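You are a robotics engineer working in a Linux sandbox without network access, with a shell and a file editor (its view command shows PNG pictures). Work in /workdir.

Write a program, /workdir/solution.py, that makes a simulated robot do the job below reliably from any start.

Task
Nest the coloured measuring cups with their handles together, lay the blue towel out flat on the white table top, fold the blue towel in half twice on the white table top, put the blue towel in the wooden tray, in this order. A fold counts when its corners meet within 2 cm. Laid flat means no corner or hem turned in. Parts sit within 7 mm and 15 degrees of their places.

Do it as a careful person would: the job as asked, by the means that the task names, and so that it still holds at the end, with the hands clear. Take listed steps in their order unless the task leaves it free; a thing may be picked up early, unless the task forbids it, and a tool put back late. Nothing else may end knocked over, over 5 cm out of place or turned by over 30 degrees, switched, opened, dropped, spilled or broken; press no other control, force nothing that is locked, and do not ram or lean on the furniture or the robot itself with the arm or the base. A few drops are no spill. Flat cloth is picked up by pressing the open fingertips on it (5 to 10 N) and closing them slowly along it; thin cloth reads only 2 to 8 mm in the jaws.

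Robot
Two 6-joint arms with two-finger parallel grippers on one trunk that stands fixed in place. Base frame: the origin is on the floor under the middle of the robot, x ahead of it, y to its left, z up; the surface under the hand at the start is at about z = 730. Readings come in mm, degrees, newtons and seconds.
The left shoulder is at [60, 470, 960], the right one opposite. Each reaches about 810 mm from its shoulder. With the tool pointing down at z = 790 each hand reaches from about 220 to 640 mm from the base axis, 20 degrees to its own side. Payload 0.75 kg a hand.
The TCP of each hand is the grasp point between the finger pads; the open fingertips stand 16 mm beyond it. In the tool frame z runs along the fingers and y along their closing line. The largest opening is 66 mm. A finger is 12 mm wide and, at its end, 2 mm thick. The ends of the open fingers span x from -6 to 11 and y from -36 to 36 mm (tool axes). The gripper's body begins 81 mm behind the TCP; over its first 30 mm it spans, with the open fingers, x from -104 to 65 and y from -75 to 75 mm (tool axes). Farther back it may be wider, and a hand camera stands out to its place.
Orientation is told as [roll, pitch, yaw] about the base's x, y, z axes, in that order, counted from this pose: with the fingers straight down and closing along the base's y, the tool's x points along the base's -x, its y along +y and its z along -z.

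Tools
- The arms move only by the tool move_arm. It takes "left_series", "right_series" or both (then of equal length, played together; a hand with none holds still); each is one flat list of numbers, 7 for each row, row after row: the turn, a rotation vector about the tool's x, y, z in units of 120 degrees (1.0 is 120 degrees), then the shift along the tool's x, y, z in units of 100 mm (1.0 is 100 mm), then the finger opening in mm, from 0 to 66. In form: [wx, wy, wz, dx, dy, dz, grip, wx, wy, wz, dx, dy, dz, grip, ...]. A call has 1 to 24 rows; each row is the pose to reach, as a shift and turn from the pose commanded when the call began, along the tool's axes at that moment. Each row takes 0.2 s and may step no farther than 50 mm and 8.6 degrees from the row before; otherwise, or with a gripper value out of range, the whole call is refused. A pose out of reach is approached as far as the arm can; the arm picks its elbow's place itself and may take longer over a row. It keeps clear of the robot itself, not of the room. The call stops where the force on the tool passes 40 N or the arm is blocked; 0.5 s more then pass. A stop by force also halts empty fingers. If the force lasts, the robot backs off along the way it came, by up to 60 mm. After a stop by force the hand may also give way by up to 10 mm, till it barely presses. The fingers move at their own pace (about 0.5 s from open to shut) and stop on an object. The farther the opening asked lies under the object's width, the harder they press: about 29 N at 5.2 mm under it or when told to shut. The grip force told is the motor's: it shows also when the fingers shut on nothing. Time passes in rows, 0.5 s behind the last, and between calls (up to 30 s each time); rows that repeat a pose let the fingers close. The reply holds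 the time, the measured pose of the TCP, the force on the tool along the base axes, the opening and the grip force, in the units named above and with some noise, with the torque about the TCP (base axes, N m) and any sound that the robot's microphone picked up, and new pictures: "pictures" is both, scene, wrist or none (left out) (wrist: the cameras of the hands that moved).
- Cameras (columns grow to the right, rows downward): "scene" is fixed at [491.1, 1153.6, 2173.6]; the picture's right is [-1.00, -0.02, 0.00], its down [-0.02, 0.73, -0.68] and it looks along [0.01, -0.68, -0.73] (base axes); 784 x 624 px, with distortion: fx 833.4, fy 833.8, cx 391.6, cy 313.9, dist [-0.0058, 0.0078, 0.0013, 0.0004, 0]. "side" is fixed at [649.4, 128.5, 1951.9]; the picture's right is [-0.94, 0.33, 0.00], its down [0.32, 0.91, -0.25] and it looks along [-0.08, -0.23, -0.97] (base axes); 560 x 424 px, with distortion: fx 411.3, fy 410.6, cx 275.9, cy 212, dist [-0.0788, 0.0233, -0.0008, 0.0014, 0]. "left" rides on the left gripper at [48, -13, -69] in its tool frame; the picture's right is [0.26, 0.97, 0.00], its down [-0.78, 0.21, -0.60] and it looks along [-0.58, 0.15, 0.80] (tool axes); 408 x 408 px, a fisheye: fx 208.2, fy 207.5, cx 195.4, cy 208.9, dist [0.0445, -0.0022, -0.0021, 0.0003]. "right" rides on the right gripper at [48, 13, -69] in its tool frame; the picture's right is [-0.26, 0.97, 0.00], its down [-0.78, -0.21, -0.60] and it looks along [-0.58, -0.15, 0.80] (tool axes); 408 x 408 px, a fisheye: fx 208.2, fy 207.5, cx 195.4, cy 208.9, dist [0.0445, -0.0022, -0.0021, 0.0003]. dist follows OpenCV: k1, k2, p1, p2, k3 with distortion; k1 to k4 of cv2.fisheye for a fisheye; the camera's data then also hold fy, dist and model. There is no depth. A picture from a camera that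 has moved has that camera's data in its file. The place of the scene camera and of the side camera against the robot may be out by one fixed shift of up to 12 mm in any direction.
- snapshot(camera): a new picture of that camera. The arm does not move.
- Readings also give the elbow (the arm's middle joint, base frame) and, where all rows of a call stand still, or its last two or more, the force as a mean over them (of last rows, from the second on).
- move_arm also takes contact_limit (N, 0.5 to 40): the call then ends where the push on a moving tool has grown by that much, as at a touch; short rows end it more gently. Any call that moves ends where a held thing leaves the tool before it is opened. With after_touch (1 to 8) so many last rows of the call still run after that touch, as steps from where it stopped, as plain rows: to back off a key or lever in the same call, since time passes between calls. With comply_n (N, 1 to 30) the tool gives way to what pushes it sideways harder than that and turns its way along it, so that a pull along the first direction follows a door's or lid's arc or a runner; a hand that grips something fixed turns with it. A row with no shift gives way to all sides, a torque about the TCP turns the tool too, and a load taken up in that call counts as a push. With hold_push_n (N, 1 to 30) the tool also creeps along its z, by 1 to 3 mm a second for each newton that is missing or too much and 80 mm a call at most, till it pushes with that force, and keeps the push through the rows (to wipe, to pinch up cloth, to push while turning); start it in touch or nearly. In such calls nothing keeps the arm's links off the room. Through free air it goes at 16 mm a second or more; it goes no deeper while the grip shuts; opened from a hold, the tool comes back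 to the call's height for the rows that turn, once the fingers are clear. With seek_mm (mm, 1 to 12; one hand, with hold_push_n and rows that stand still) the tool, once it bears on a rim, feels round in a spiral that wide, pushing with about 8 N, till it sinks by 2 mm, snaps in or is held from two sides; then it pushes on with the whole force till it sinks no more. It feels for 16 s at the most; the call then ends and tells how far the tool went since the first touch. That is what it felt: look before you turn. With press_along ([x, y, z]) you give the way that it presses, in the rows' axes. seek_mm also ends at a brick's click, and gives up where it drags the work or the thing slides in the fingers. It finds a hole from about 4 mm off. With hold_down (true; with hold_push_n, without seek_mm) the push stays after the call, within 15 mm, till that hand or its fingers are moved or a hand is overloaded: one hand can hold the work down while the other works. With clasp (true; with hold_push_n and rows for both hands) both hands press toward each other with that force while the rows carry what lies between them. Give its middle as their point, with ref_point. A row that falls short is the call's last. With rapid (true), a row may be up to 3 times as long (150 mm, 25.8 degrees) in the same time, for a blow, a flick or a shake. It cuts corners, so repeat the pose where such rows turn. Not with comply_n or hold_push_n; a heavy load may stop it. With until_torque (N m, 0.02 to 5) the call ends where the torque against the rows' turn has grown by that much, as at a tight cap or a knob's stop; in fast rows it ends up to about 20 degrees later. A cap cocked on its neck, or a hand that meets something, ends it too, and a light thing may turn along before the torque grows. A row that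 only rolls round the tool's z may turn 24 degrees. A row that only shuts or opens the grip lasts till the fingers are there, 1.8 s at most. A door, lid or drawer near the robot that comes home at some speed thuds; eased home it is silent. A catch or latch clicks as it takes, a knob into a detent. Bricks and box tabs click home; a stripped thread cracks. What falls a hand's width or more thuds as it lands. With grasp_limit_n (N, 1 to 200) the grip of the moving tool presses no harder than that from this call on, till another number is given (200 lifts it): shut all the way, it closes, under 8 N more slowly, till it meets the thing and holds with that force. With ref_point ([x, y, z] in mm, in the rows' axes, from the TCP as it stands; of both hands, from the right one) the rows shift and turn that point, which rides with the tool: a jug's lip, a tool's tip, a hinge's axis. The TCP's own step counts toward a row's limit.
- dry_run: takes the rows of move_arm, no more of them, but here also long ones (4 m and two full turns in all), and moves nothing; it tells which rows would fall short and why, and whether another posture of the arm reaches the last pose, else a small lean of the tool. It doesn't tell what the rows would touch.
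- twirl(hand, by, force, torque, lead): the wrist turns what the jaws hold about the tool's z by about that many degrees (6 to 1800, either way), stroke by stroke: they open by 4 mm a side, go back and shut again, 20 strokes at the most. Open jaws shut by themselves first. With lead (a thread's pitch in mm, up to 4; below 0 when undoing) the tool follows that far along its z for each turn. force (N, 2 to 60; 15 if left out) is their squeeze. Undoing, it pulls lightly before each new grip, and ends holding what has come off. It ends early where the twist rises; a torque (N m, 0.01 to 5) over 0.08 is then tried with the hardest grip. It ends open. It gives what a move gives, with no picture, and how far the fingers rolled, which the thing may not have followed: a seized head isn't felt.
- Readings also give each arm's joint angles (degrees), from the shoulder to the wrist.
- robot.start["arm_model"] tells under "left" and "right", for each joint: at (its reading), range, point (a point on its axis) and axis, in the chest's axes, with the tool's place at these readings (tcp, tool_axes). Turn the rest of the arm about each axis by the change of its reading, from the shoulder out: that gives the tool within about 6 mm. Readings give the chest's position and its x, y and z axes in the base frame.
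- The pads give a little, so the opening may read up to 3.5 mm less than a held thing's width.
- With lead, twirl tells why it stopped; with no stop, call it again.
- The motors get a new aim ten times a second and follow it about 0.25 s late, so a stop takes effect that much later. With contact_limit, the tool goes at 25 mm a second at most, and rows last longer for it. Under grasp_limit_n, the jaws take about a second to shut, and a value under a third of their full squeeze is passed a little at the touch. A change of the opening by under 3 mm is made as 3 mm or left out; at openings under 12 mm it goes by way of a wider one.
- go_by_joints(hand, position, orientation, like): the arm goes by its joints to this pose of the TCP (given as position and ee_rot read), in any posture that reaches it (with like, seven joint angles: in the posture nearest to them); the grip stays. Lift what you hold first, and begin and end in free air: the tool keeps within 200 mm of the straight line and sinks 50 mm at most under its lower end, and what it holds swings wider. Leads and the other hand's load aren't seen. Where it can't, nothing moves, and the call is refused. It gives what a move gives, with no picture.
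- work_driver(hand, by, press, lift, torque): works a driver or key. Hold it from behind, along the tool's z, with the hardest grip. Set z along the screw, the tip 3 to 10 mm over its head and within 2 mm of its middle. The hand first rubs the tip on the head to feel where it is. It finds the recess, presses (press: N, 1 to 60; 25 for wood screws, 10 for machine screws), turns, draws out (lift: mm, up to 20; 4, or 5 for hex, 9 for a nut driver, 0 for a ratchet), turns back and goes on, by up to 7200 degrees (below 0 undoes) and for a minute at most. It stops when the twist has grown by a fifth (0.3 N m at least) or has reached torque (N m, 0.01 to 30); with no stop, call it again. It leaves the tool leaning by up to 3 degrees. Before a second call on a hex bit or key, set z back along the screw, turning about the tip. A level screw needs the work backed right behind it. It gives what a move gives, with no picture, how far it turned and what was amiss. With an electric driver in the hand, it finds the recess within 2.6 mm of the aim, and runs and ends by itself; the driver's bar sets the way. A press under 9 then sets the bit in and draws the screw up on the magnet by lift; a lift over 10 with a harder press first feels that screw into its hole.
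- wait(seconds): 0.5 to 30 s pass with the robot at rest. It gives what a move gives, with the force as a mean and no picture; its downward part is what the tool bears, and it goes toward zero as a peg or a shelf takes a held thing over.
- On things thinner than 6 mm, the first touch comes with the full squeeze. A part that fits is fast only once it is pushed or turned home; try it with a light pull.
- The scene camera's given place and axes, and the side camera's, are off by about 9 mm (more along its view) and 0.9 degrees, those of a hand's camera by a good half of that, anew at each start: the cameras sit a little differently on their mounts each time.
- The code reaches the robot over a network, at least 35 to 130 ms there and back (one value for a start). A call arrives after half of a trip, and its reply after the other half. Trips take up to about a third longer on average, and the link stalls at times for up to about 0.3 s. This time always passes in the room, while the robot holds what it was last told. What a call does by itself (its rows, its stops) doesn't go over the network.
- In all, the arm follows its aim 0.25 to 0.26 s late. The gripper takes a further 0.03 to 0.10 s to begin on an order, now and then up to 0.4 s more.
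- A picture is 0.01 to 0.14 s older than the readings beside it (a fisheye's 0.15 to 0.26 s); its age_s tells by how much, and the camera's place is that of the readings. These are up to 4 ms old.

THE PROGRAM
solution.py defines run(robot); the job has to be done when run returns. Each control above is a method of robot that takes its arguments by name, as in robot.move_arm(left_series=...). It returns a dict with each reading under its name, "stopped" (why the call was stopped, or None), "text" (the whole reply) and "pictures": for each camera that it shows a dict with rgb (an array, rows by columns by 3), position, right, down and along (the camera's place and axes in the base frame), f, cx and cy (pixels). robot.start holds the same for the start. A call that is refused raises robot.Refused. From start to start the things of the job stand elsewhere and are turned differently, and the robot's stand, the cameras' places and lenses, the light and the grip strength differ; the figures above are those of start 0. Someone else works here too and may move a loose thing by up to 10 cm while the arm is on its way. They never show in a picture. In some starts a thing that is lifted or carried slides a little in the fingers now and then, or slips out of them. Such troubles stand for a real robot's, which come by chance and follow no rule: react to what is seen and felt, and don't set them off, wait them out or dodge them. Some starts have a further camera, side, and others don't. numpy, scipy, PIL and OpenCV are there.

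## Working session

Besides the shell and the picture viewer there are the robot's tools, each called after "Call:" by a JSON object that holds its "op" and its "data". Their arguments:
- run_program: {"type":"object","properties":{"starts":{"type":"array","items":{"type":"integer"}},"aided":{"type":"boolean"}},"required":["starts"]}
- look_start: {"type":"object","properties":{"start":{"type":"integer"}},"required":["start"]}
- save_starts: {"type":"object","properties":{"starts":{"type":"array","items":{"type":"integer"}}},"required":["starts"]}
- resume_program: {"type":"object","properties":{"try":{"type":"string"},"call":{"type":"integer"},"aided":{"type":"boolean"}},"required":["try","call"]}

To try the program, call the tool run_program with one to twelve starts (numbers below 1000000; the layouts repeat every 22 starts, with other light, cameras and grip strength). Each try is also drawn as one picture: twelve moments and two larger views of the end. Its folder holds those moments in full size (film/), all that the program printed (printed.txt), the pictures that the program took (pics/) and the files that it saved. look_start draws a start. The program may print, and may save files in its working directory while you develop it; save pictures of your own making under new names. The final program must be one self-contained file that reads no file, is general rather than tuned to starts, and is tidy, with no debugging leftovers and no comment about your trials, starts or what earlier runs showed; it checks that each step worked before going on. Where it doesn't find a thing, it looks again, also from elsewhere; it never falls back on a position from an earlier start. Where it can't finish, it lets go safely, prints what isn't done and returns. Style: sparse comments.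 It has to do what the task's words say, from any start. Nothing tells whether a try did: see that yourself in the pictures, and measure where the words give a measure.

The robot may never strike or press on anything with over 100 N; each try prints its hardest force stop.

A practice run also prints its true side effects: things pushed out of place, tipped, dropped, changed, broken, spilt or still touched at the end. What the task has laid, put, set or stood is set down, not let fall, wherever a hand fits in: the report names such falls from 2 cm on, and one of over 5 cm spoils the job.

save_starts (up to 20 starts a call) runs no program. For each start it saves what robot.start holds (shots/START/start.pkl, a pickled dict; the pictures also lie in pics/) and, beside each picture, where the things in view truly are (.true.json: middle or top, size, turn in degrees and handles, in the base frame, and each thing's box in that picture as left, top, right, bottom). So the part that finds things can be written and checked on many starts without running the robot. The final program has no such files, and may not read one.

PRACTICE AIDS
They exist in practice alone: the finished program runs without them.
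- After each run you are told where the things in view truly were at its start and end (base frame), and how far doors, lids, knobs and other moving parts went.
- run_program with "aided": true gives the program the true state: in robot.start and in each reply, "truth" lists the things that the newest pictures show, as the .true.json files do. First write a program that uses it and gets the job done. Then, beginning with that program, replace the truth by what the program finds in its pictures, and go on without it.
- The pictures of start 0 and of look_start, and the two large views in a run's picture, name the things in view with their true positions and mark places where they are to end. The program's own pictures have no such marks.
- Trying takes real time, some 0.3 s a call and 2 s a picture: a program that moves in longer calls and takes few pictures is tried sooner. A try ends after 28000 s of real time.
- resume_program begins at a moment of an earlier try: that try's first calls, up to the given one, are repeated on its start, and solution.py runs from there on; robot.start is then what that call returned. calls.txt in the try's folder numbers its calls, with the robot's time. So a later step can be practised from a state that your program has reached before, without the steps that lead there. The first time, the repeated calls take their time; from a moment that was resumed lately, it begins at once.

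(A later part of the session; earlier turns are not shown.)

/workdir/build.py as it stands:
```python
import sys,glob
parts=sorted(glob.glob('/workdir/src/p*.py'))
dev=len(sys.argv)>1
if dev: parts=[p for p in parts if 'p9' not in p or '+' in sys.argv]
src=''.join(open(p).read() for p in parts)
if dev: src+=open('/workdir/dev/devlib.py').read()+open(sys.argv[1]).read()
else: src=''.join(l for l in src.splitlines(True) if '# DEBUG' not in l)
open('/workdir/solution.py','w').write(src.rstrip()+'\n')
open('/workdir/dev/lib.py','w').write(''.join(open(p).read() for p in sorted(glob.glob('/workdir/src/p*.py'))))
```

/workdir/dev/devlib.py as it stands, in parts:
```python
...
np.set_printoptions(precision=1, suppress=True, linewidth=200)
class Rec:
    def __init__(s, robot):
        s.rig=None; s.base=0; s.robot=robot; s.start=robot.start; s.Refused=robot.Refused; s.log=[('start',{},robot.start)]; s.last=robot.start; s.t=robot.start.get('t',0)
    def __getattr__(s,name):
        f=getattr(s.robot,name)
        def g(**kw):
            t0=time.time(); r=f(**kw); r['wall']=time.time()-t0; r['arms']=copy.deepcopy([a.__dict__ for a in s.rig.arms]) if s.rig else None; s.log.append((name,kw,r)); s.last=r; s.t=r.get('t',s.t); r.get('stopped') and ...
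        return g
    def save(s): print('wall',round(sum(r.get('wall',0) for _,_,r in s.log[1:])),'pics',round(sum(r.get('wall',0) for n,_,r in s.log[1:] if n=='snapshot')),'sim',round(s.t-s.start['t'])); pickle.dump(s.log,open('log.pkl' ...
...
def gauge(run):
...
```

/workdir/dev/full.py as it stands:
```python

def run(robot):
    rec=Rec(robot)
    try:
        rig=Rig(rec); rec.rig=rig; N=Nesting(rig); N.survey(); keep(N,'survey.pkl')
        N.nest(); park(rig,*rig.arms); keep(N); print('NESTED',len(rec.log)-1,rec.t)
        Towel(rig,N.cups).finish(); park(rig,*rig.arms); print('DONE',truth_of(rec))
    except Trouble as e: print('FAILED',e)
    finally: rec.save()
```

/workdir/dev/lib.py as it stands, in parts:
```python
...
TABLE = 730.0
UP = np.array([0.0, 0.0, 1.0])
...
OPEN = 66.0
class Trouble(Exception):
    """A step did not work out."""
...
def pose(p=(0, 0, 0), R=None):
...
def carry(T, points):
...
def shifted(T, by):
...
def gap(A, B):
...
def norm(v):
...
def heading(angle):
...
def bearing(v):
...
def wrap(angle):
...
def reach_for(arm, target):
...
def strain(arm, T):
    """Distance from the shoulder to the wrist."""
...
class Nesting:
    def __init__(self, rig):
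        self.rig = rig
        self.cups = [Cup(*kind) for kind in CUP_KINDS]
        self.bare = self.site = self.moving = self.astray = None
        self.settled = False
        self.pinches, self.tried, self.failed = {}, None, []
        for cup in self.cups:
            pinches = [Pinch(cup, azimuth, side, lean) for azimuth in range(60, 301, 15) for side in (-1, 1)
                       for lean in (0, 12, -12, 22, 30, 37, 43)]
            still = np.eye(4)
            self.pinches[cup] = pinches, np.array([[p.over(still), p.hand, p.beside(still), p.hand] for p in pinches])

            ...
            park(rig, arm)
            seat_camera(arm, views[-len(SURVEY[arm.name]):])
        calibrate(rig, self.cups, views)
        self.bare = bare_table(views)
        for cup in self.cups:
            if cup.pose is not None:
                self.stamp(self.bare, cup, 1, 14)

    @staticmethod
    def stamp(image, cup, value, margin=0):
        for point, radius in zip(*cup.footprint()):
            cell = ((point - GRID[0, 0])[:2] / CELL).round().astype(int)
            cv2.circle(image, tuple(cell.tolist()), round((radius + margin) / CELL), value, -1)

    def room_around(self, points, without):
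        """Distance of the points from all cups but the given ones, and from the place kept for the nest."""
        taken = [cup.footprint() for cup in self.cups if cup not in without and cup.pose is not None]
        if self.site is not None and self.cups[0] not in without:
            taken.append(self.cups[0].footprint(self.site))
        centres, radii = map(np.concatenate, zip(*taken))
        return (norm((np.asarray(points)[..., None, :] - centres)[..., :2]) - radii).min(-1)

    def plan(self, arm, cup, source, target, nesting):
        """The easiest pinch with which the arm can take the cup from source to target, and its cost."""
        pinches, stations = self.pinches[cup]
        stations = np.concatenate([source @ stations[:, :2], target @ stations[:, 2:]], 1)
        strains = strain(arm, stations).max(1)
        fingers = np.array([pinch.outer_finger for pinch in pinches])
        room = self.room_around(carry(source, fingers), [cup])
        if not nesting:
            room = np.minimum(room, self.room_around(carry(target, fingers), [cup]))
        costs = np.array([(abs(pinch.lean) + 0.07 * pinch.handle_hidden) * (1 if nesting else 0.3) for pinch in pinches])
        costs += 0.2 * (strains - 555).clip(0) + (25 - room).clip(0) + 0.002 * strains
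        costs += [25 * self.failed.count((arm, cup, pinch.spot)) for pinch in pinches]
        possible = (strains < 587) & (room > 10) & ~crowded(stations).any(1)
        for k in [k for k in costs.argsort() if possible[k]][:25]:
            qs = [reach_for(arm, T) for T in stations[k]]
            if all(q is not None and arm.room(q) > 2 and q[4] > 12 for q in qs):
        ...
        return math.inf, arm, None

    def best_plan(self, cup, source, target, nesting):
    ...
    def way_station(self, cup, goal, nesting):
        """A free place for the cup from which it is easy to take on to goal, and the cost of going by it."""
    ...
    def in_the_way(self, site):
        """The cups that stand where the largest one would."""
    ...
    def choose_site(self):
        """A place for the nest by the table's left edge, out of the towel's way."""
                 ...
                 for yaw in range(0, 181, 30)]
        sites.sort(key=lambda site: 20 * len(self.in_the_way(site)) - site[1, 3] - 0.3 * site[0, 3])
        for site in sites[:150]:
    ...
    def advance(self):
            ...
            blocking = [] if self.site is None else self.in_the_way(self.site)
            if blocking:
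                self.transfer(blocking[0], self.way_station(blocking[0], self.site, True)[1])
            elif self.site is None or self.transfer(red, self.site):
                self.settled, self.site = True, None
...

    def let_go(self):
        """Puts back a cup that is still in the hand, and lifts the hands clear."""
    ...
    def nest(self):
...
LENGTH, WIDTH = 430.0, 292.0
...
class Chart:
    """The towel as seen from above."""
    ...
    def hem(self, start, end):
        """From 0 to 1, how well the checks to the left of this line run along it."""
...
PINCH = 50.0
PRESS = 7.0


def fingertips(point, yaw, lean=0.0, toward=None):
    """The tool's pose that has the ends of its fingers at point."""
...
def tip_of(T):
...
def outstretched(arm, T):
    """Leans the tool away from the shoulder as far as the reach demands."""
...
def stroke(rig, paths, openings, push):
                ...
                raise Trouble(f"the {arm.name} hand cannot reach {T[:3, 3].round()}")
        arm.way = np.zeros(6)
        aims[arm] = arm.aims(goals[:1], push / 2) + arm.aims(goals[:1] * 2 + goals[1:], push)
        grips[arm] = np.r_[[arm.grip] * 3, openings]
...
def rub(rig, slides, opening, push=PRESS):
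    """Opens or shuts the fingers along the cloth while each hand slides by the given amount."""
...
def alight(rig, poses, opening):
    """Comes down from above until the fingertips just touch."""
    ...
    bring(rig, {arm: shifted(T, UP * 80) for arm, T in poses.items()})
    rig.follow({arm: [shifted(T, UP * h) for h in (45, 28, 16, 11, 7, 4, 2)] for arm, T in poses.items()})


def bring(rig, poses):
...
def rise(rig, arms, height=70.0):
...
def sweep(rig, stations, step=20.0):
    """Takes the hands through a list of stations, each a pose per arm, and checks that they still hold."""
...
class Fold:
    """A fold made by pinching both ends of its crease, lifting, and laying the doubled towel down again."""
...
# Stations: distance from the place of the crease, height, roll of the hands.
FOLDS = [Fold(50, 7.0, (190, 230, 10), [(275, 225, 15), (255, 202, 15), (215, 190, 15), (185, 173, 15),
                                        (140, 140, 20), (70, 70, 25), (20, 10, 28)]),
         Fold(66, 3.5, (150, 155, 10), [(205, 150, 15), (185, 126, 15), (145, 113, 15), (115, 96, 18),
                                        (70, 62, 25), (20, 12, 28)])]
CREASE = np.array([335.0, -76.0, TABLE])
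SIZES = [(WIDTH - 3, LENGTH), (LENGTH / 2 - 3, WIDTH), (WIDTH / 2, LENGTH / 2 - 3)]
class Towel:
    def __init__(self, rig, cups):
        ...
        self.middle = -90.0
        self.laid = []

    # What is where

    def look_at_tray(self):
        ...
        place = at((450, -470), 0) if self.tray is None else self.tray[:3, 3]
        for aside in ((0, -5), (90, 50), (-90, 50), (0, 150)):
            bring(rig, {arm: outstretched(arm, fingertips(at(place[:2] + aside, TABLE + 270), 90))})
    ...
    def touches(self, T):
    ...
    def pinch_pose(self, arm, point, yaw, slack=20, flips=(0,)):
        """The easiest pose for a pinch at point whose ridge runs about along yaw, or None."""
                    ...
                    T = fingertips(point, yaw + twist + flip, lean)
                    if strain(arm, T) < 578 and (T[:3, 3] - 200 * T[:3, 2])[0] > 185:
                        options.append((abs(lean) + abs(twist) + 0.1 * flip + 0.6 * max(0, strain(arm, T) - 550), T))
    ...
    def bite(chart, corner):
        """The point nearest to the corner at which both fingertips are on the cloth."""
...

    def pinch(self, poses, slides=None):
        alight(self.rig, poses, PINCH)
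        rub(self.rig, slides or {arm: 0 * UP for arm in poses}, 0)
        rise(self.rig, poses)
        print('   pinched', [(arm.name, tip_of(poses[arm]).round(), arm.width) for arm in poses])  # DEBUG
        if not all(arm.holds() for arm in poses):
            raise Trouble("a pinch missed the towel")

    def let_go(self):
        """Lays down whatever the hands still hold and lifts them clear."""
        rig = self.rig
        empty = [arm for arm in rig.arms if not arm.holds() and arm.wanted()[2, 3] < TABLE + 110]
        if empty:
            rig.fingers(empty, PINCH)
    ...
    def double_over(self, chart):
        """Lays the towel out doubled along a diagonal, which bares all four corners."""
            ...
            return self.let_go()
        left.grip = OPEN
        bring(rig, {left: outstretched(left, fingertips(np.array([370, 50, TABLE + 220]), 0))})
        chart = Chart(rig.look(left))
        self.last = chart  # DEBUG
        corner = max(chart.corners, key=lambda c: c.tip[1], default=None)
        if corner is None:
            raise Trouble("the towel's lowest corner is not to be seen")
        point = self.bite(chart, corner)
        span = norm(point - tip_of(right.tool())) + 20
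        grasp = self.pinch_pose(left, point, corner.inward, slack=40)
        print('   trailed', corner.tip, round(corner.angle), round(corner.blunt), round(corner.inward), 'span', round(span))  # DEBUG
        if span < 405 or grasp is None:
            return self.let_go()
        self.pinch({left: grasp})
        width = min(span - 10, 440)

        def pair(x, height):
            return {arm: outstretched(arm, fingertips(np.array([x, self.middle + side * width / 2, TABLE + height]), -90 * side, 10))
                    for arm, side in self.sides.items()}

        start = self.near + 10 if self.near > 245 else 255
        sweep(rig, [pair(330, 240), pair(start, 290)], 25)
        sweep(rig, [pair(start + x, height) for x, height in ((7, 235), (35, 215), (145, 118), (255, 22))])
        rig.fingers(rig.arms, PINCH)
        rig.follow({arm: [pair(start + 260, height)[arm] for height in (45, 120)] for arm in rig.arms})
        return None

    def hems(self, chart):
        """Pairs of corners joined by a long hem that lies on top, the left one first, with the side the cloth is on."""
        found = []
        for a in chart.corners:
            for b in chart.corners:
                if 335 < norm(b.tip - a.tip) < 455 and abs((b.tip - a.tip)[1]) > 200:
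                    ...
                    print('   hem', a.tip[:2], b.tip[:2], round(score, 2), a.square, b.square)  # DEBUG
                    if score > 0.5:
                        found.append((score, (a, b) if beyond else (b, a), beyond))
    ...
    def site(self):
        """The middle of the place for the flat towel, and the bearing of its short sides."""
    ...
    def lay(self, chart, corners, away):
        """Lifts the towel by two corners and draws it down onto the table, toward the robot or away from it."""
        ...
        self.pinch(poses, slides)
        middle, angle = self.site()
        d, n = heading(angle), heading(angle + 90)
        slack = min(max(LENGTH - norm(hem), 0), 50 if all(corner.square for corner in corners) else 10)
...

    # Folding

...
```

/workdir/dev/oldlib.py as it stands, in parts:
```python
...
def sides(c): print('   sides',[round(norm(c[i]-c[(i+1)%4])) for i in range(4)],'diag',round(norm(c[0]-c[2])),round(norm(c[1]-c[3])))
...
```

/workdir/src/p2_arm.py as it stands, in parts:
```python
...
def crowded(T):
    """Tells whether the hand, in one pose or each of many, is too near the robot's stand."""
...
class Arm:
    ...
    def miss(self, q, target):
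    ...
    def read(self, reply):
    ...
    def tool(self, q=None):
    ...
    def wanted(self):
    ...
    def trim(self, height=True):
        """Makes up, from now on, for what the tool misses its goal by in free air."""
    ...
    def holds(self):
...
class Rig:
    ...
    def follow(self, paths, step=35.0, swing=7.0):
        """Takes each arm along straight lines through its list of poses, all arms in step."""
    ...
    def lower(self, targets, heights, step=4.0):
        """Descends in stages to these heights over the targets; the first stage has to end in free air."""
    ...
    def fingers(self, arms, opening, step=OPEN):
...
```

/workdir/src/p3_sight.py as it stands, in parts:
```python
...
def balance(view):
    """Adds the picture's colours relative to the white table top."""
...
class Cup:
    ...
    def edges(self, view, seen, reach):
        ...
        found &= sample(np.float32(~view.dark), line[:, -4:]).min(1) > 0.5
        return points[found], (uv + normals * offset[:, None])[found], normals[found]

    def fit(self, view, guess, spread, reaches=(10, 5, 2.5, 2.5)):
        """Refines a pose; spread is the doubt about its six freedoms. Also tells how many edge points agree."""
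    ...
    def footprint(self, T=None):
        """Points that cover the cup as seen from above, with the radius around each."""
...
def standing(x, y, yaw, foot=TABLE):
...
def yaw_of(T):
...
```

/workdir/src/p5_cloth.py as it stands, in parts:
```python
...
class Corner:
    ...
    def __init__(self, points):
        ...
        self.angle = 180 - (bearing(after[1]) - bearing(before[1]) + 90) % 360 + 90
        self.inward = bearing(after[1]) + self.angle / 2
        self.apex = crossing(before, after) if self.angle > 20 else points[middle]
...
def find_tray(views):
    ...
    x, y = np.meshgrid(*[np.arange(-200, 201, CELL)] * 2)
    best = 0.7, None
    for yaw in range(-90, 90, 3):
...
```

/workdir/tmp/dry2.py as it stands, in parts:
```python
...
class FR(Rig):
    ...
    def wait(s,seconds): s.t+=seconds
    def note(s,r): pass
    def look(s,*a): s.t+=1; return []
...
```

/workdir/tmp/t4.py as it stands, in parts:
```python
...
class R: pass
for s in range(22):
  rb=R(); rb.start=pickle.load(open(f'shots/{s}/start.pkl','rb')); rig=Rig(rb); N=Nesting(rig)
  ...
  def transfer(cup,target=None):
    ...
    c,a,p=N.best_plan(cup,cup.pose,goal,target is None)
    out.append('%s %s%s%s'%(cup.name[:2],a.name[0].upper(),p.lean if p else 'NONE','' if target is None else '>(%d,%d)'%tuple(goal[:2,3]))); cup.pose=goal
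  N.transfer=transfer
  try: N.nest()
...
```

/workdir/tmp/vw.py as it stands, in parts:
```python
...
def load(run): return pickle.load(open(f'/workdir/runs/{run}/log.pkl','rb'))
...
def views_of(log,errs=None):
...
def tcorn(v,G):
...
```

```bash
cd /workdir; python3 - <<'EOF'
s=open('tmp/t4.py').read()
s=s.replace("cup.pose=goal\n","cup.pose=goal; cup.shifted=True\n    if target is None: cup.nested=True\n    if p is None: raise KeyError('none')\n    return True\n")
s=s.replace("for s in range(22):","for s in map(int,sys.argv[1:] or range(22)):")
open('tmp/t4.py','w').write(s)
EOF
time python3 tmp/t4.py | cut -c1-200
```

```text
0 300 te L0>(436,252) | re L30>(540,220) | or R43>(464,70) | or L0 | ye L0 | gr L0 | te L0 | pi L30>(394,98) | pi L0 | pu R0>(310,42) | pu L0 2
1 350 te L0>(464,280) | re L-12>(570,270) | or R30>(296,56) | or L0 | ye L0 | gr L0 | te L0 | pi L0 | pu L0 1
2 350 re L0>(570,270) | or L37>(436,140) | or L0 | ye L0 | gr L0 | te L30>(478,210) | te L0 | pi L0 | pu L0 1
3 300 ye L0>(422,210) | re L-12>(540,220) | or R43>(310,14) | or L0 | ye L0 | gr L0 | te L43>(450,168) | te L0 | pi R-12>(338,56) | pi L0 | pu R0>(310,42) | pu L0 2
4 350 te L0>(464,308) | re L-12>(570,270) | or L37>(324,84) | or L0 | ye L0 | gr L0 | te L0 | pi L0 | pu L0 1
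5 300 re L22>(530,220) | or R37>(394,28) | or L0 | ye L0 | gr L0 | te L22>(422,252) | te L0 | pi R22>(366,84) | pi L0 | pu L0 1
6 350 te L0>(464,308) | re L0>(570,270) | or R43>(464,112) | or L0 | ye L0 | gr L0 | te L0 | pi L0 | pu L0 1
7 350 re L0>(570,270) | or R22>(268,-56) | or L0 | ye L0 | gr L0 | te L30>(478,224) | te L0 | pi L0 | pu L0 1
8 350 te L0>(464,294) | re L0>(570,270) | or R30>(352,70) | or L0 | ye L0 | gr L0 | te L0 | pi L0 | pu L0 1
9 350 te L0>(464,308) | re L0>(570,270) | or L30>(324,70) | or L0 | ye L0 | gr L0 | te L0 | pi L0 | pu L0 1
10 300 te LNONE | KeyError('none') 1
11 350 re L-12>(570,270) | or R43>(450,42) | or L0 | ye L0 | gr L0 | te L37>(464,308) | te L0 | pi L0 | pu L0 1
12 350 re L-12>(510,270) | or R22>(268,14) | or L0 | ye L0 | gr L0 | te L22>(450,182) | te L0 | pi L12 | pu L0 0
13 250 re L30>(520,170) | or R43>(366,56) | or L0 | ye L0 | gr L22>(352,70) | gr L0 | te L30>(422,140) | te L0 | pi R22>(352,70) | pi L0 | pu L0 1
14 350 te L0>(464,294) | re L22>(570,270) | or R43>(478,84) | or L0 | ye L0 | gr L0 | te L0 | pi L30>(408,112) | pi L0 | pu L0 2
15 350 te L0>(478,210) | re L22>(570,270) | or R30>(268,0) | or L0 | ye L0 | gr L0 | te L0 | pi L0 | pu R0>(310,42) | pu L0 1
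16 300 te L0>(436,238) | re L-12>(540,220) | or R12>(254,28) | or L0 | ye L0 | gr L0 | te L0 | pi L0 | pu L0 1
17 300 te L0>(450,154) | re L-12>(540,220) | or R43>(506,70) | or L-12 | ye L0 | gr L0 | te L0 | pi R30>(394,98) | pi L0 | pu L0 2
18 300 ye LNONE | KeyError('none') 1
19 300 re L0>(500,220) | or R30>(310,42) | or L0 | ye L0 | gr L0 | te L22>(436,140) | te L0 | pi R12>(310,42) | pi L0 | pu L12>(240,14) | pu L0 1
20 300 re L37>(540,220) | or R30>(366,14) | or L0 | ye L0 | gr L0 | te L22>(436,252) | te L0 | pi R12>(338,56) | pi L0 | pu L0 1
21 350 re L0>(570,270) | or R37>(408,70) | or L0 | ye L0 | gr L0 | te L37>(478,196) | te L0 | pi L0 | pu L0 2
real	0m27.042s
user	0m26.952s
sys	0m0.279s
```

```bash
cd /workdir; cat > tmp/a.py <<'EOF'
src=open('tmp/t4.py').read().split('  out=[]')[0]
exec(src+'''
  N.site=N.choose_site(); b=N.in_the_way(N.site)[0]; print(s,N.site[:2,3],round(yaw_of(N.site)),[(c.name,c.pose[:2,3],round(yaw_of(c.pose))) for c in N.cups])
  P,st=N.pinches[b]; a=rig.left; S=b.pose@st[:,:2]; room=N.room_around(carry(b.pose,np.array([p.outer_finger for p in P])),[b])
  print(b.name,(strain(a,S).max(1)<587).sum(),(room>10).sum(),N.best_plan(b,b.pose,b.pose,False)[0],N.best_plan(b,standing(400,100,0),N.site,True)[0],N.way_station(b,N.site,True))
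''')
EOF
python3 tmp/a.py 10 18; head -3 runs/044_start10/printed.txt
```

```text
10 [540. 220.] 0 [('red', array([495., 110.]), -5), ('orange', array([578., -51.]), -29), ('yellow', array([324., 243.]), 147), ('green', array([330., 111.]), -156), ('teal', array([575., 231.]), 14), ('pink', array([389., -44.]), 150), ('purple', array([222.,  -5.]), 13)]
teal 140 0 inf 2.5071923952050974 (inf, None)
18 [480. 220.] 0 [('red', array([589., 141.]), 11), ('orange', array([ 661., -122.]), 7), ('yellow', array([463., 229.]), 178), ('green', array([372.,  49.]), 165), ('teal', array([568., 283.]), 74), ('pink', array([459.,   4.]), -84), ('purple', array([321., -77.]), -125)]
yellow 215 0 inf 1.4261520549038829 (inf, None)
yellow left 0 [-0.5 -0.3  1.2] [296. 238.]
  held 58 [ 1.4 -0.5 -0.8] [ 0.1  0.2 -3.8] 1.7
  placed [ 0.1 -1.   0.7] -0.6 []
```

```bash
cd /workdir; cat > tmp/ed.py <<'EOF'
def sub(f,a,b,n=1):
    s=open(f).read(); assert s.count(a)>=1,(f,a); open(f,'w').write(s.replace(a,b) if n==0 else s.replace(a,b,n))
def between(f,a,b,new):
    s=open(f).read(); i=s.index(a); j=s.index(b,i) if b else len(s); open(f,'w').write(s[:i]+new+s[j:])
p1,p2,p3,p4,p5,p6,p7=['/workdir/src/'+n+'.py' for n in 'p1_geom p2_arm p3_sight p4_cups p5_cloth p6_hands p7_towel'.split()]
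EOF
python3 - <<'EOF'
exec(open('/workdir/tmp/ed.py').read())
between(p4,'    def room_around','        centres, radii','''    def room_around(self, points, without, reserved=True):
        """Distance of the points from all cups but the given one, and from the place reserved for the nest."""
        taken = [cup.footprint() for cup in self.cups if cup is not without and cup.pose is not None]
        if reserved and self.site is not None and without is not self.cups[0]:
            taken.append(self.cups[0].footprint(self.site))
''')
sub(p4,"self.room_around(carry(source, fingers), [cup])","self.room_around(carry(source, fingers), cup, reserved=False)")
sub(p4,", [cup])",", cup)",0)
sub(p4,'''            if blocking:
                self.transfer(blocking[0], self.way_station(blocking[0], self.site, True)[1])
            elif''','''            station = self.way_station(blocking[0], self.site, True)[1] if blocking else None
            if station is not None:
                self.transfer(blocking[0], station)
            elif blocking:
                self.rejected.append(self.site)
                self.site = None
            elif''')
sub(p4,"self.pinches, self.tried, self.failed = {}, None, []","self.pinches, self.tried, self.failed, self.rejected = {}, None, [], []")
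sub(p4,'''        sites.sort(key''','''        sites = [site for site in sites if all(gap(site, other)[0] > 30 for other in self.rejected)]
        sites.sort(key''')
EOF
python3 build.py dev/full.py;  python3 tmp/t4.py 10 18 0 16| cut -c1-200
```

```text
10 300 te L0>(436,224) | re L-12>(540,220) | or R43>(422,126) | or L0 | ye L0 | gr L0 | te L0 | pi R-12>(338,56) | pi L0 | pu L0 1
18 300 ye L0>(366,224) | re L22>(480,220) | or R43>(450,98) | or L0 | ye L0 | gr L0 | te L0 | pi L22>(394,98) | pi L0 | pu R0>(310,42) | pu L0 1
0 300 te L0>(436,252) | re L30>(540,220) | or R43>(464,70) | or L0 | ye L0 | gr L0 | te L0 | pi L30>(394,98) | pi L0 | pu R0>(310,42) | pu L0 2
16 300 te L0>(436,238) | re L-12>(540,220) | or R12>(254,28) | or L0 | ye L0 | gr L0 | te L0 | pi L0 | pu L0 1
```

```bash
cd /workdir; cat tmp/st.py; cat tmp/tr.py | head -20
```

```text
exec(open('/workdir/tmp/vw.py').read())
# st.py RUN first count [cols] [size] [grun]: charts of the towel scans
run=sys.argv[1]; a=int(sys.argv[2]); n=int(sys.argv[3]); cols=int(sys.argv[4]) if len(sys.argv)>4 else 4; size=int(sys.argv[5]) if len(sys.argv)>5 else 440
log=load(run); G=gauge(sys.argv[6] if len(sys.argv)>6 else run); V=views_of(log)
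scans=[V[i:i+4] for i in range(len(V)-3) if [v.j-V[i].j for v in V[i:i+4]]==[0,1,4,5]]
print(len(scans),'scans')
ims=[]
for k,vs in list(enumerate(scans))[a:a+n]:
    vs=[balance(v) for v in vs]; ch=Chart(vs); t=[tcorn(v,G) for v in vs]; t=next((x for x in t[::-1] if x is not None),None)
    im=draw(ch,vs,t,xr=(720,160),yr=(240,-400)); cv2.putText(im,f'{k} @{vs[-1].j}',(5,25),0,0.9,(0,0,200),2)
    ims.append(cv2.resize(im,(size,size*im.shape[0]//im.shape[1]),interpolation=cv2.INTER_AREA))
while len(ims)%cols: ims.append(0*ims[0])
cv2.imwrite('/workdir/tmp/m.png',np.vstack([np.hstack(ims[i:i+cols]) for i in range(0,len(ims),cols)]))
exec(open('/workdir/tmp/vw.py').read())
ims=[]
for run in sys.argv[1:]:
    log=load(run); G=gauge(run); print(run); n=0
    for v in views_of(log):
        r=log[v.j][2]; R=mkarm(r['arms'][1])
        if v.arm.name=='left' and R.grip==0 and abs(tip_of(R.wanted())[2]-TABLE-110)<15:
            t=tcorn(v,G); tip=tip_of(R.tool())
            if t is None: continue
            d=norm(t-tip); o=d.argsort(); print('  ',v.j,'w',R.width,'dist',d[o].round(),'ids',o,'z',(t[o,2]-TABLE).round()); n+=1
            if n<=3: im=np.ascontiguousarray(v.rgb[...,::-1]); cv2.putText(im,f'{run[4:]} {v.j}',(4,16),0,0.6,(0,255,0),2); ims.append(im)
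            if n>=6: break
mont(ims,'/workdir/tmp/m.png',6,300)
```

```bash
cd /workdir; cat > tmp/hm.py <<'EOF'
exec(open('/workdir/tmp/vw.py').read())
rows=[]
for run in sys.argv[1:]:
    log=load(run); G=gauge(run); V=views_of(log)
    scans=[V[i:i+4] for i in range(len(V)-3) if [v.j-V[i].j for v in V[i:i+4]]==[0,1,4,5]]
    for k,vs in enumerate(scans):
        vs=[balance(v) for v in vs]; ch=Chart(vs); t=[tcorn(v,G) for v in vs]; t=next((x for x in t[::-1] if x is not None),None)
        if t is None or not ch.found: continue
        for a in ch.corners:
            for b in ch.corners:
                L=norm(b.tip-a.tip)
                if 335<L<455 and abs((b.tip-a.tip)[1])>200:
                    sc=ch.hem(a.tip,b.tip)
                    if sc<0.45: continue
                    da,db=norm((t-a.tip)[:,:2]),norm((t-b.tip)[:,:2]); i,j=da.argmin(),db.argmin()
                    good=da[i]<45 and db[j]<45 and {i,j} in({0,1},{2,3})
                    rows.append((round(sc,2),int(good),round(L),round(ch.area/LENGTH/WIDTH,2),int(a.square),int(b.square),int(da[i]),int(db[j]),int(i),int(j)))
rows.sort(); 
for g in (0,1): print(g,' '.join(f'{r[0]}/{r[2]}/{r[3]}'+(f'/{r[8]}{r[9]}:{max(r[6:8])}' if not g else '') for r in rows if r[1]==g))
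EOF
python3 tmp/hm.py 044_start{0,1,2,3,4,17}
```

```text
0 0.45/400/0.33/02:30 0.45/436/0.56/02:68 0.45/449/0.6/13:20 0.46/350/0.47/20:22 0.46/411/0.54/20:62 0.47/389/0.33/31:14 0.47/389/0.33/31:14 0.47/389/0.33/31:14 0.47/390/0.33/31:12 0.47/390/0.33/31:13 0.47/390/0.33/31:14 0.47/390/0.33/31:15 0.47/390/0.33/31:15 0.47/390/0.33/31:15 0.47/391/0.33/31:13 0.47/391/0.33/31:13 0.47/391/0.33/31:14 0.47/391/0.33/31:14 0.47/391/0.33/31:14 0.47/391/0.33/31:14 0.47/391/0.33/31:14 0.47/391/0.33/31:15 0.47/392/0.33/31:14 0.47/393/0.33/31:11 0.47/400/0.33/20:30 0.48/392/0.33/31:14 0.48/425/0.56/13:20 0.5/343/0.33/02:104 0.5/356/0.27/01:66 0.5/390/0.36/32:49 0.5/398/0.45/02:59 0.5/400/0.58/13:11 0.51/353/0.33/10:65 0.52/375/0.34/23:69 0.52/383/0.31/02:87 0.52/383/0.39/01:92 0.54/371/0.33/02:76 0.55/393/0.28/20:13 0.56/376/0.27/20:37 0.56/383/0.33/02:104 0.57/343/0.31/01:79 0.57/368/0.31/20:14 0.58/383/0.39/10:92 0.59/381/0.31/01:50 0.6/395/0.32/01:74 0.61/367/0.43/20:110 0.63/378/0.32/20:10 0.63/397/0.6/10:91 0.64/379/0.28/01:53 0.64/394/0.31/20:30 0.64/399/0.3/01:54 0.65/373/0.3/20:48 0.65/399/0.56/31:25 0.66/378/0.58/01:74 0.66/398/0.31/01:86 0.67/339/0.31/02:87 0.68/365/0.47/01:51 0.68/371/0.54/20:15 0.69/340/0.45/20:13 0.69/367/0.43/02:110 0.7/412/0.56/23:48 0.71/380/0.43/01:110 0.71/393/0.54/01:62 0.71/409/0.56/10:68 0.74/366/0.31/20:68 0.74/388/0.45/01:99 0.74/398/0.45/20:59 0.76/344/0.43/20:39 0.76/371/0.67/10:47 0.76/396/0.57/23:51 0.77/372/0.32/20:71 0.78/339/0.7/01:71 0.79/412/0.7/23:51
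1 0.47/353/0.69 0.47/385/0.58 0.48/392/0.43 0.5/396/0.52 0.51/384/0.33 0.51/392/0.77 0.52/358/0.31 0.53/382/0.54 0.54/411/0.51 0.55/368/0.33 0.55/368/0.79 0.55/369/0.33 0.55/369/0.33 0.55/417/0.45 0.56/366/0.33 0.56/366/0.33 0.56/367/0.33 0.56/368/0.33 0.57/365/0.33 0.57/366/0.33 0.57/366/0.33 0.57/366/0.33 0.57/367/0.33 0.57/367/0.33 0.58/365/0.33 0.58/365/0.33 0.58/366/0.33 0.58/366/0.33 0.58/366/0.33 0.58/367/0.33 0.58/367/0.33 0.6/389/0.65 0.6/394/0.65 0.64/336/0.47 0.66/411/0.51 0.72/385/0.58 0.75/395/0.9 0.77/389/0.56 0.77/391/0.52 0.77/399/0.7 0.77/407/0.78 0.77/423/0.6 0.78/373/0.76 0.78/404/0.65 0.79/414/0.67 0.79/414/0.76 0.8/407/0.89 0.81/381/0.57 0.81/402/0.79 0.81/414/0.57 0.82/375/0.56 0.82/414/0.67 0.82/417/0.76 0.84/397/0.78 0.84/403/0.71 0.84/404/0.91 0.85/387/0.81 0.85/415/0.71 0.86/409/0.55 0.86/412/0.65 0.86/418/0.56 0.87/375/0.81 0.88/382/0.55 0.88/399/0.91 0.88/403/0.7 0.89/385/0.7 0.89/423/0.77 0.89/425/0.79 0.89/425/0.89 0.9/416/0.96 0.9/431/0.7 0.91/429/0.67 0.91/429/0.79 0.92/360/0.69 0.92/418/0.97 0.92/421/0.91 0.92/422/0.95 0.92/422/0.96 0.92/422/0.96 0.92/430/0.91 0.93/365/0.7 0.93/411/0.95 0.93/419/0.98 0.93/424/0.97 0.93/425/0.96 0.93/426/0.98 0.93/430/0.9 0.94/428/0.93 0.94/430/0.98 0.95/420/0.98
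```

```bash
cd /workdir; python3 - <<'EOF'
exec(open('/workdir/tmp/ed.py').read())
sub(p6,"PRESS = 7.0\n","PRESS = 5.0\n")
sub(p6,"        arm.way = np.zeros(6)\n","")
sub(p6,'''    rig.follow({arm: [shifted(T, UP * h) for h in (45, 28, 16, 11, 7, 4, 2)] for arm, T in poses.items()})
''','''    rig.follow({arm: [shifted(T, UP * h) for h in (55, 38)] for arm, T in poses.items()})
    rig.lower(poses, [20, 10, 2], step=4.6)
''')
open(p6,'a').write('''

def tauten(rig, pair, width, limit, step):
    """Draws the hands apart until the cloth holds them back. pair gives their poses for a width."""
    while True:
        sweep(rig, [pair(width)], 30)
        span = norm(tip_of(rig.left.tool()) - tip_of(rig.right.tool()))
        print('      span', round(width), round(width - span, 1), rig.left.force[1], rig.right.force[1])  # DEBUG
        if width - span > 8 or width >= limit:
            return min(width, span + 5)
        width += step


def draping(hang, run):
    """Distances and heights along which hanging cloth is laid so that its lower end trails all the time."""
    heights = np.array([1.13, 1.03, 0.97, 0.915, 0.75, 0.5, 0.26, 0.1]) * hang
    trailing = np.array([0, 0, 0.12, 0.2, 0.445, 0.725, 0.91, 0.98]) * hang
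    return list(zip(trailing + np.array([0, 0.2, 0.4, 0.6, 0.7, 0.8, 0.9, 0.95]) * (run - hang), heights))
''')
sub(p7,"Fold(50, 7.0,","Fold(50, 5.0,")
sub(p7,"Fold(66, 3.5,","Fold(66, 4.0,")
sub(p7,"        self.laid = []\n\n    # What","        self.laid = []\n        self.misses = 0\n\n    # What")
sub(p7,"for aside in ((0, -5), (90, 50), (-90, 50), (0, 150)):","for aside in ((0, -70), (90, 0), (-90, 0), (0, 150)):")
sub(p7,"if strain(arm, T) < 578 and (T[:3, 3] - 200 * T[:3, 2])[0] > 185:","if strain(arm, T) < 578 and not crowded(T):")
between(p7,"    @staticmethod\n    def bite","        inward =",'''    def bite(self, chart, corner):
        """The point nearest to the corner at which both fingertips are on the cloth; farther in after a miss."""
''')
sub(p7,"        return point\n\n    def pinch(","        return point + inward * 5 * (self.misses % 4)\n\n    def pinch(")
between(p7,"    def pinch(self","    def let_go",'''    def pinch(self, poses, slides=None):
        rig, slides = self.rig, slides or {arm: 0 * UP for arm in poses}
        alight(rig, poses, PINCH)
        rub(rig, slides, 0, PRESS + 1.5 * (self.misses % 3))
        print('   shut', [(arm.name, tip_of(poses[arm]).round(), arm.width, round(tip_of(arm.tool())[2] - TABLE, 1), arm.offset) for arm in poses])  # DEBUG
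        self.misses += 1
        if not all(arm.holds() for arm in poses):
            rub(rig, {arm: -by for arm, by in slides.items()}, PINCH)
            raise Trouble("a pinch missed the towel")
        sweep(rig, [{arm: shifted(arm.wanted(), UP * h) for arm in poses} for h in (8, 25, 70)], 35)
        self.misses = 0

''')
between(p7,"        left.grip = OPEN\n","    def hems",'''        left.grip = OPEN
        bring(rig, {left: outstretched(left, fingertips(np.array([330, -10, TABLE + 220]), 0))})
        chart = Chart(rig.look(left))
        self.last = chart  # DEBUG
        corner = max(chart.corners, key=lambda c: c.tip[1], default=None)
        if corner is None:
            raise Trouble("the towel's lowest corner is not to be seen")
        grasp = self.pinch_pose(left, self.bite(chart, corner), corner.inward, slack=40)
        print('   trailed', corner.tip, round(corner.angle), round(corner.blunt), round(corner.inward))  # DEBUG
        if grasp is None:
            raise Trouble("the towel's lowest corner is out of reach")
        width = min(norm(tip_of(grasp) - tip_of(right.tool())), 410)
        self.pinch({left: grasp})

        def pair(x, height, width):
            return {arm: outstretched(arm, fingertips(np.array([x, self.middle + side * width / 2, TABLE + height]), -90 * side, 10))
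                    for arm, side in self.sides.items()}

        sweep(rig, [pair(340, 240, width)], 25)
        width = tauten(rig, lambda width: pair(330, 320, width), width, 455, 18)
        self.lay_away(lambda x, height: pair(x, height, width), 235 if width > 385 else HANG)
        return None

    def lay_away(self, pair, hang):
        """Lays hanging cloth down from the table's near edge on. pair gives the hands' poses for an x and a height."""
        rig, start, end = self.rig, max(self.near - 20, 225), max(self.near, 225) + 55 + hang
        sweep(rig, [pair(start, 1.25 * hang)], 30)
        sweep(rig, [pair(start + x, height) for x, height in draping(hang, end - start)])
        rig.fingers(rig.arms, PINCH)
        rig.follow({arm: [pair(end, height)[arm] for height in (50, 120)] for arm in rig.arms})

''')
sub(p7,"if score > 0.5:","if score > 0.6:")
between(p7,"        middle, angle = self.site()\n","    # Folding",'''        middle, angle = (np.array([400, self.middle, TABLE]), 0) if away else self.site()
        d, n = heading(angle), heading(angle + 90)
        slack = min(max(LENGTH - norm(hem), 0), 50 if all(corner.square for corner in corners) else 10)
        width = norm(tip_of(rig.left.wanted()) - tip_of(rig.right.wanted())) + slack
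        yaws = {arm: bearing(T[:3, 1]) - 90 + wrap(angle - 90 - bearing(hem)) for arm, T in poses.items()}
        print('   lay', 'away' if away else 'final', middle, angle, round(width), [round(y) for y in yaws.values()])  # DEBUG

        def pair(s, height, width):
            return {arm: outstretched(arm, fingertips(middle + s * d + side * width / 2 * n + UP * height, yaws[arm]))
                    for arm, side in self.sides.items()}

        self.laid.append(away)
        sweep(rig, [pair(-30, 200, width - 10)], 30)
        width = tauten(rig, lambda width: pair(0 if away else 60, 320, width), width - 10, width + 30, 9)
        if away:
            self.lay_away(lambda x, height: pair(x - middle[0], height, width), HANG)
            return True
        start = next(s for s in range(290, 0, -10) if norm((middle + s * d + width / 2 * n - rig.left.shoulder)[:2]) < 752)
        sweep(rig, [pair(start, 1.2 * HANG, width)], 30)
        rig.note(rig.robot.wait(seconds=0.7))
        sweep(rig, [pair(start - s, height, width) for s, height in draping(HANG, start + 105)])
        for arm in rig.arms:
            arm.trim()
        sweep(rig, [pair(-103, 12, width), pair(-105, 3, width)], 6)
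        print('      start', start, [(arm.tool() - arm.wanted())[:3, 3] for arm in rig.arms])  # DEBUG
        rub(rig, {arm: -25 * heading(yaws[arm]) for arm in rig.arms}, 55, 4)
        rise(rig, rig.arms)
        return True

    def spread(self, chart):
        """Takes one step toward a flat towel. Corners that hung free in one lay are clean for the next."""
        share = chart.area / LENGTH / WIDTH
        if len(self.laid) < 7 and share > 0.5:
            options = []
            for score, corners, beyond in self.hems(chart):
                clean = beyond and share > 0.7 and all(corner.square for corner in corners)
                if clean and self.laid[-3:] != [False] * 3:
                    options.append((score + 1, corners, False))
                else:
                    options.append((score + 0.2 * (not beyond), corners, True))
            for _, corners, away in sorted(options, key=lambda option: -option[0]):
                if self.lay(chart, corners, away):
                    return
        self.laid = []
        self.double_over(chart)

    def close_up(self, arm, corner):
        """A pose from which the hand's camera sees the corner from near by."""
        for yaw in np.array([0, -45, 45, -90, 90, -135, 135]) * self.sides[arm]:
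            T = outstretched(arm, fingertips(corner - 45 * heading(yaw) + UP * 55, yaw))
            if not crowded(T) and not self.touches(T) and reach_for(arm, T) is not None:
                return T
        return outstretched(arm, fingertips(corner + UP * 135, 0))

    def corner_views(self, box):
        rig, views = self.rig, []
        for corners in ((box[3], box[2]), (box[0], box[1])):
            poses = {arm: self.close_up(arm, corner) for arm, corner in zip(rig.arms, corners)}
            bring(rig, {arm: shifted(T, UP * 60) for arm, T in poses.items()})
            rig.follow({arm: [T] for arm, T in poses.items()})
            views += rig.look(*rig.arms)
            rig.follow({arm: [shifted(T, UP * 60)] for arm, T in poses.items()})
        return views

''')
sub(p7,"CREASE = ","HANG = 262.0\nCREASE = ")
sub(p5,"best = 0.7, None","best = 0.62, None")
s=open('dev/devlib.py').read()
s=s.replace("class Rec:",'''say=print
_dbg=[]
def print(*a,**k):
    if 'View' in globals() and not _dbg and QUIET: _dbg.append(open('dbg.txt','w'))
    say(*a,**(dict(file=_dbg[0],flush=True) if _dbg else {}))
QUIET=False
class Timeout(BaseException): pass
class Rec:
    limit=1e9''')
s=s.replace("            t0=time.time(); r=f(**kw)","            if s.t>s.limit: raise Timeout()\n            t0=time.time(); r=f(**kw)")
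open('dev/devlib.py','w').write(s)
EOF
grep -n "def measures" -A12 src/p5_cloth.py | head -3; cat tmp/dry2.py | head -50
```

```text
141:    def measures(self, across, along):
142-        """Tells whether the towel is a clean rectangle of about this size, along being its extent from left to right."""
143-        if not self.whole:
exec(open('/workdir/tmp/vw.py').read())
log=load('025_start0'); base=[r for n,k,r in log if 'left_width' in r][-1]
class FR(Rig):
    def __init__(s):
        s.arms=[mkarm(a) for a in copy.deepcopy(log[-1][2]['arms'])]; s.left,s.right=s.arms; s.stopped=None; s.robot=s; s.t=0; s.worst=[]
    def wait(s,seconds): s.t+=seconds
    def note(s,r): pass
    def look(s,*a): s.t+=1; return []
    def send(s,aims,grips=None,landed=False):
        for arm,qs in aims.items():
            Q=np.array([arm.aim]+list(qs)); st=np.abs(np.diff(Q,axis=0)).max()
            for q in qs:
                T=arm.tool(q); w=T[:3,3]-200*T[:3,2]
                if (w[0]<180 and w[2]<1050 and abs(w[1])<380) or q[4]<12 or st>14 or arm.room(q)<1 or (s.tw.heights is not None and s.tw.touches(T)) or (arm is s.right and w[1]<s.tw.tray[1,3]-150): print('     !',s.label,arm.name,'tip',tip_of(T).round(),'wrist',w.round(),'q',q.round(),'step',round(st),'touch',s.tw.touches(T)); break
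            arm.aim=qs[-1]; arm.q=arm.goal.copy()
            if grips and arm in grips: arm.grip=grips[arm][-1]
            arm.width=max(arm.grip,3)
        s.t+=0.7+0.2*len(qs)
class C:
    def __init__(s,p,inw,sq=True): s.tip=s.apex=at(p,TABLE); s.inward=inw; s.square=sq; s.blunt=2; s.angle=90
class FC:
    mask=np.ones(MAP.shape[:2],np.uint8); corners=[]
def rect(m,ang,across,along):
    d,n=heading(ang),heading(ang+90); return np.array([m-across/2*d+along/2*n,m-across/2*d-along/2*n,m+across/2*d-along/2*n,m+across/2*d+along/2*n])
for near,edge,tray in [(255,300,(555,-499,-3)),(205,350,(493,-441,8)),(205,350,(370,-454,5)),(255,250,(458,-545,1)),(205,300,(369,-524,-6)),(205,350,(431,-449,11))]:
    rig=FR(); cups=[Cup(*k) for k in CUP_KINDS]
    for i,c in enumerate(cups): c.foot=TABLE+4*i; c.pose=standing(525+(edge-250)*0.45,edge-72,60,c.foot)
    tw_=Towel(rig,cups); rig.tw=tw_; tw_.near=near; tw_.tray=standing(*tray,736); find_tray=lambda v:standing(*tray,736); rig.label='tray'
    tw_.look_at_tray(); m,ang=tw_.site(); print('==',near,edge,tray,'mid',tw_.middle,'site',m,ang)
    ch=FC(); Chart=lambda v,*a:ch
    def do(label,f):
        rig.label='scan'; tw_.scan(); rig.label=label; t=rig.t
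        try: r=f(); print('  ',label,r,round(rig.t-t))
        except Trouble as e: print('  ',label,'TROUBLE',e)
    ch.corners=[C((400,60),-100)]; do('double',lambda:tw_.double_over(ch)); y=tw_.middle
    do('away1',lambda:tw_.lay(ch,(C((520,y+255),-118,False),C((285,y-96),11)),True))
    do('away2',lambda:tw_.lay(ch,(C((285,y+96),-11),C((520,y-255),118,False)),True))
    b=rect(m,ang,292,430)
    do('away3',lambda:tw_.lay(ch,(C(b[3],ang-135),C(b[2],ang+135)),True))
    do('final',lambda:tw_.lay(ch,(C(b[0],ang-45),C(b[1],ang+45)),False))
    do('fold1',lambda:tw_.fold(b,FOLDS[0]))
    do('fold2',lambda:tw_.fold(rect(CREASE+107*heading(-8),-8,212,292),FOLDS[1]))
    do('stow',lambda:tw_.stow(rect(CREASE+73*heading(-8),-8,146,212)))
```

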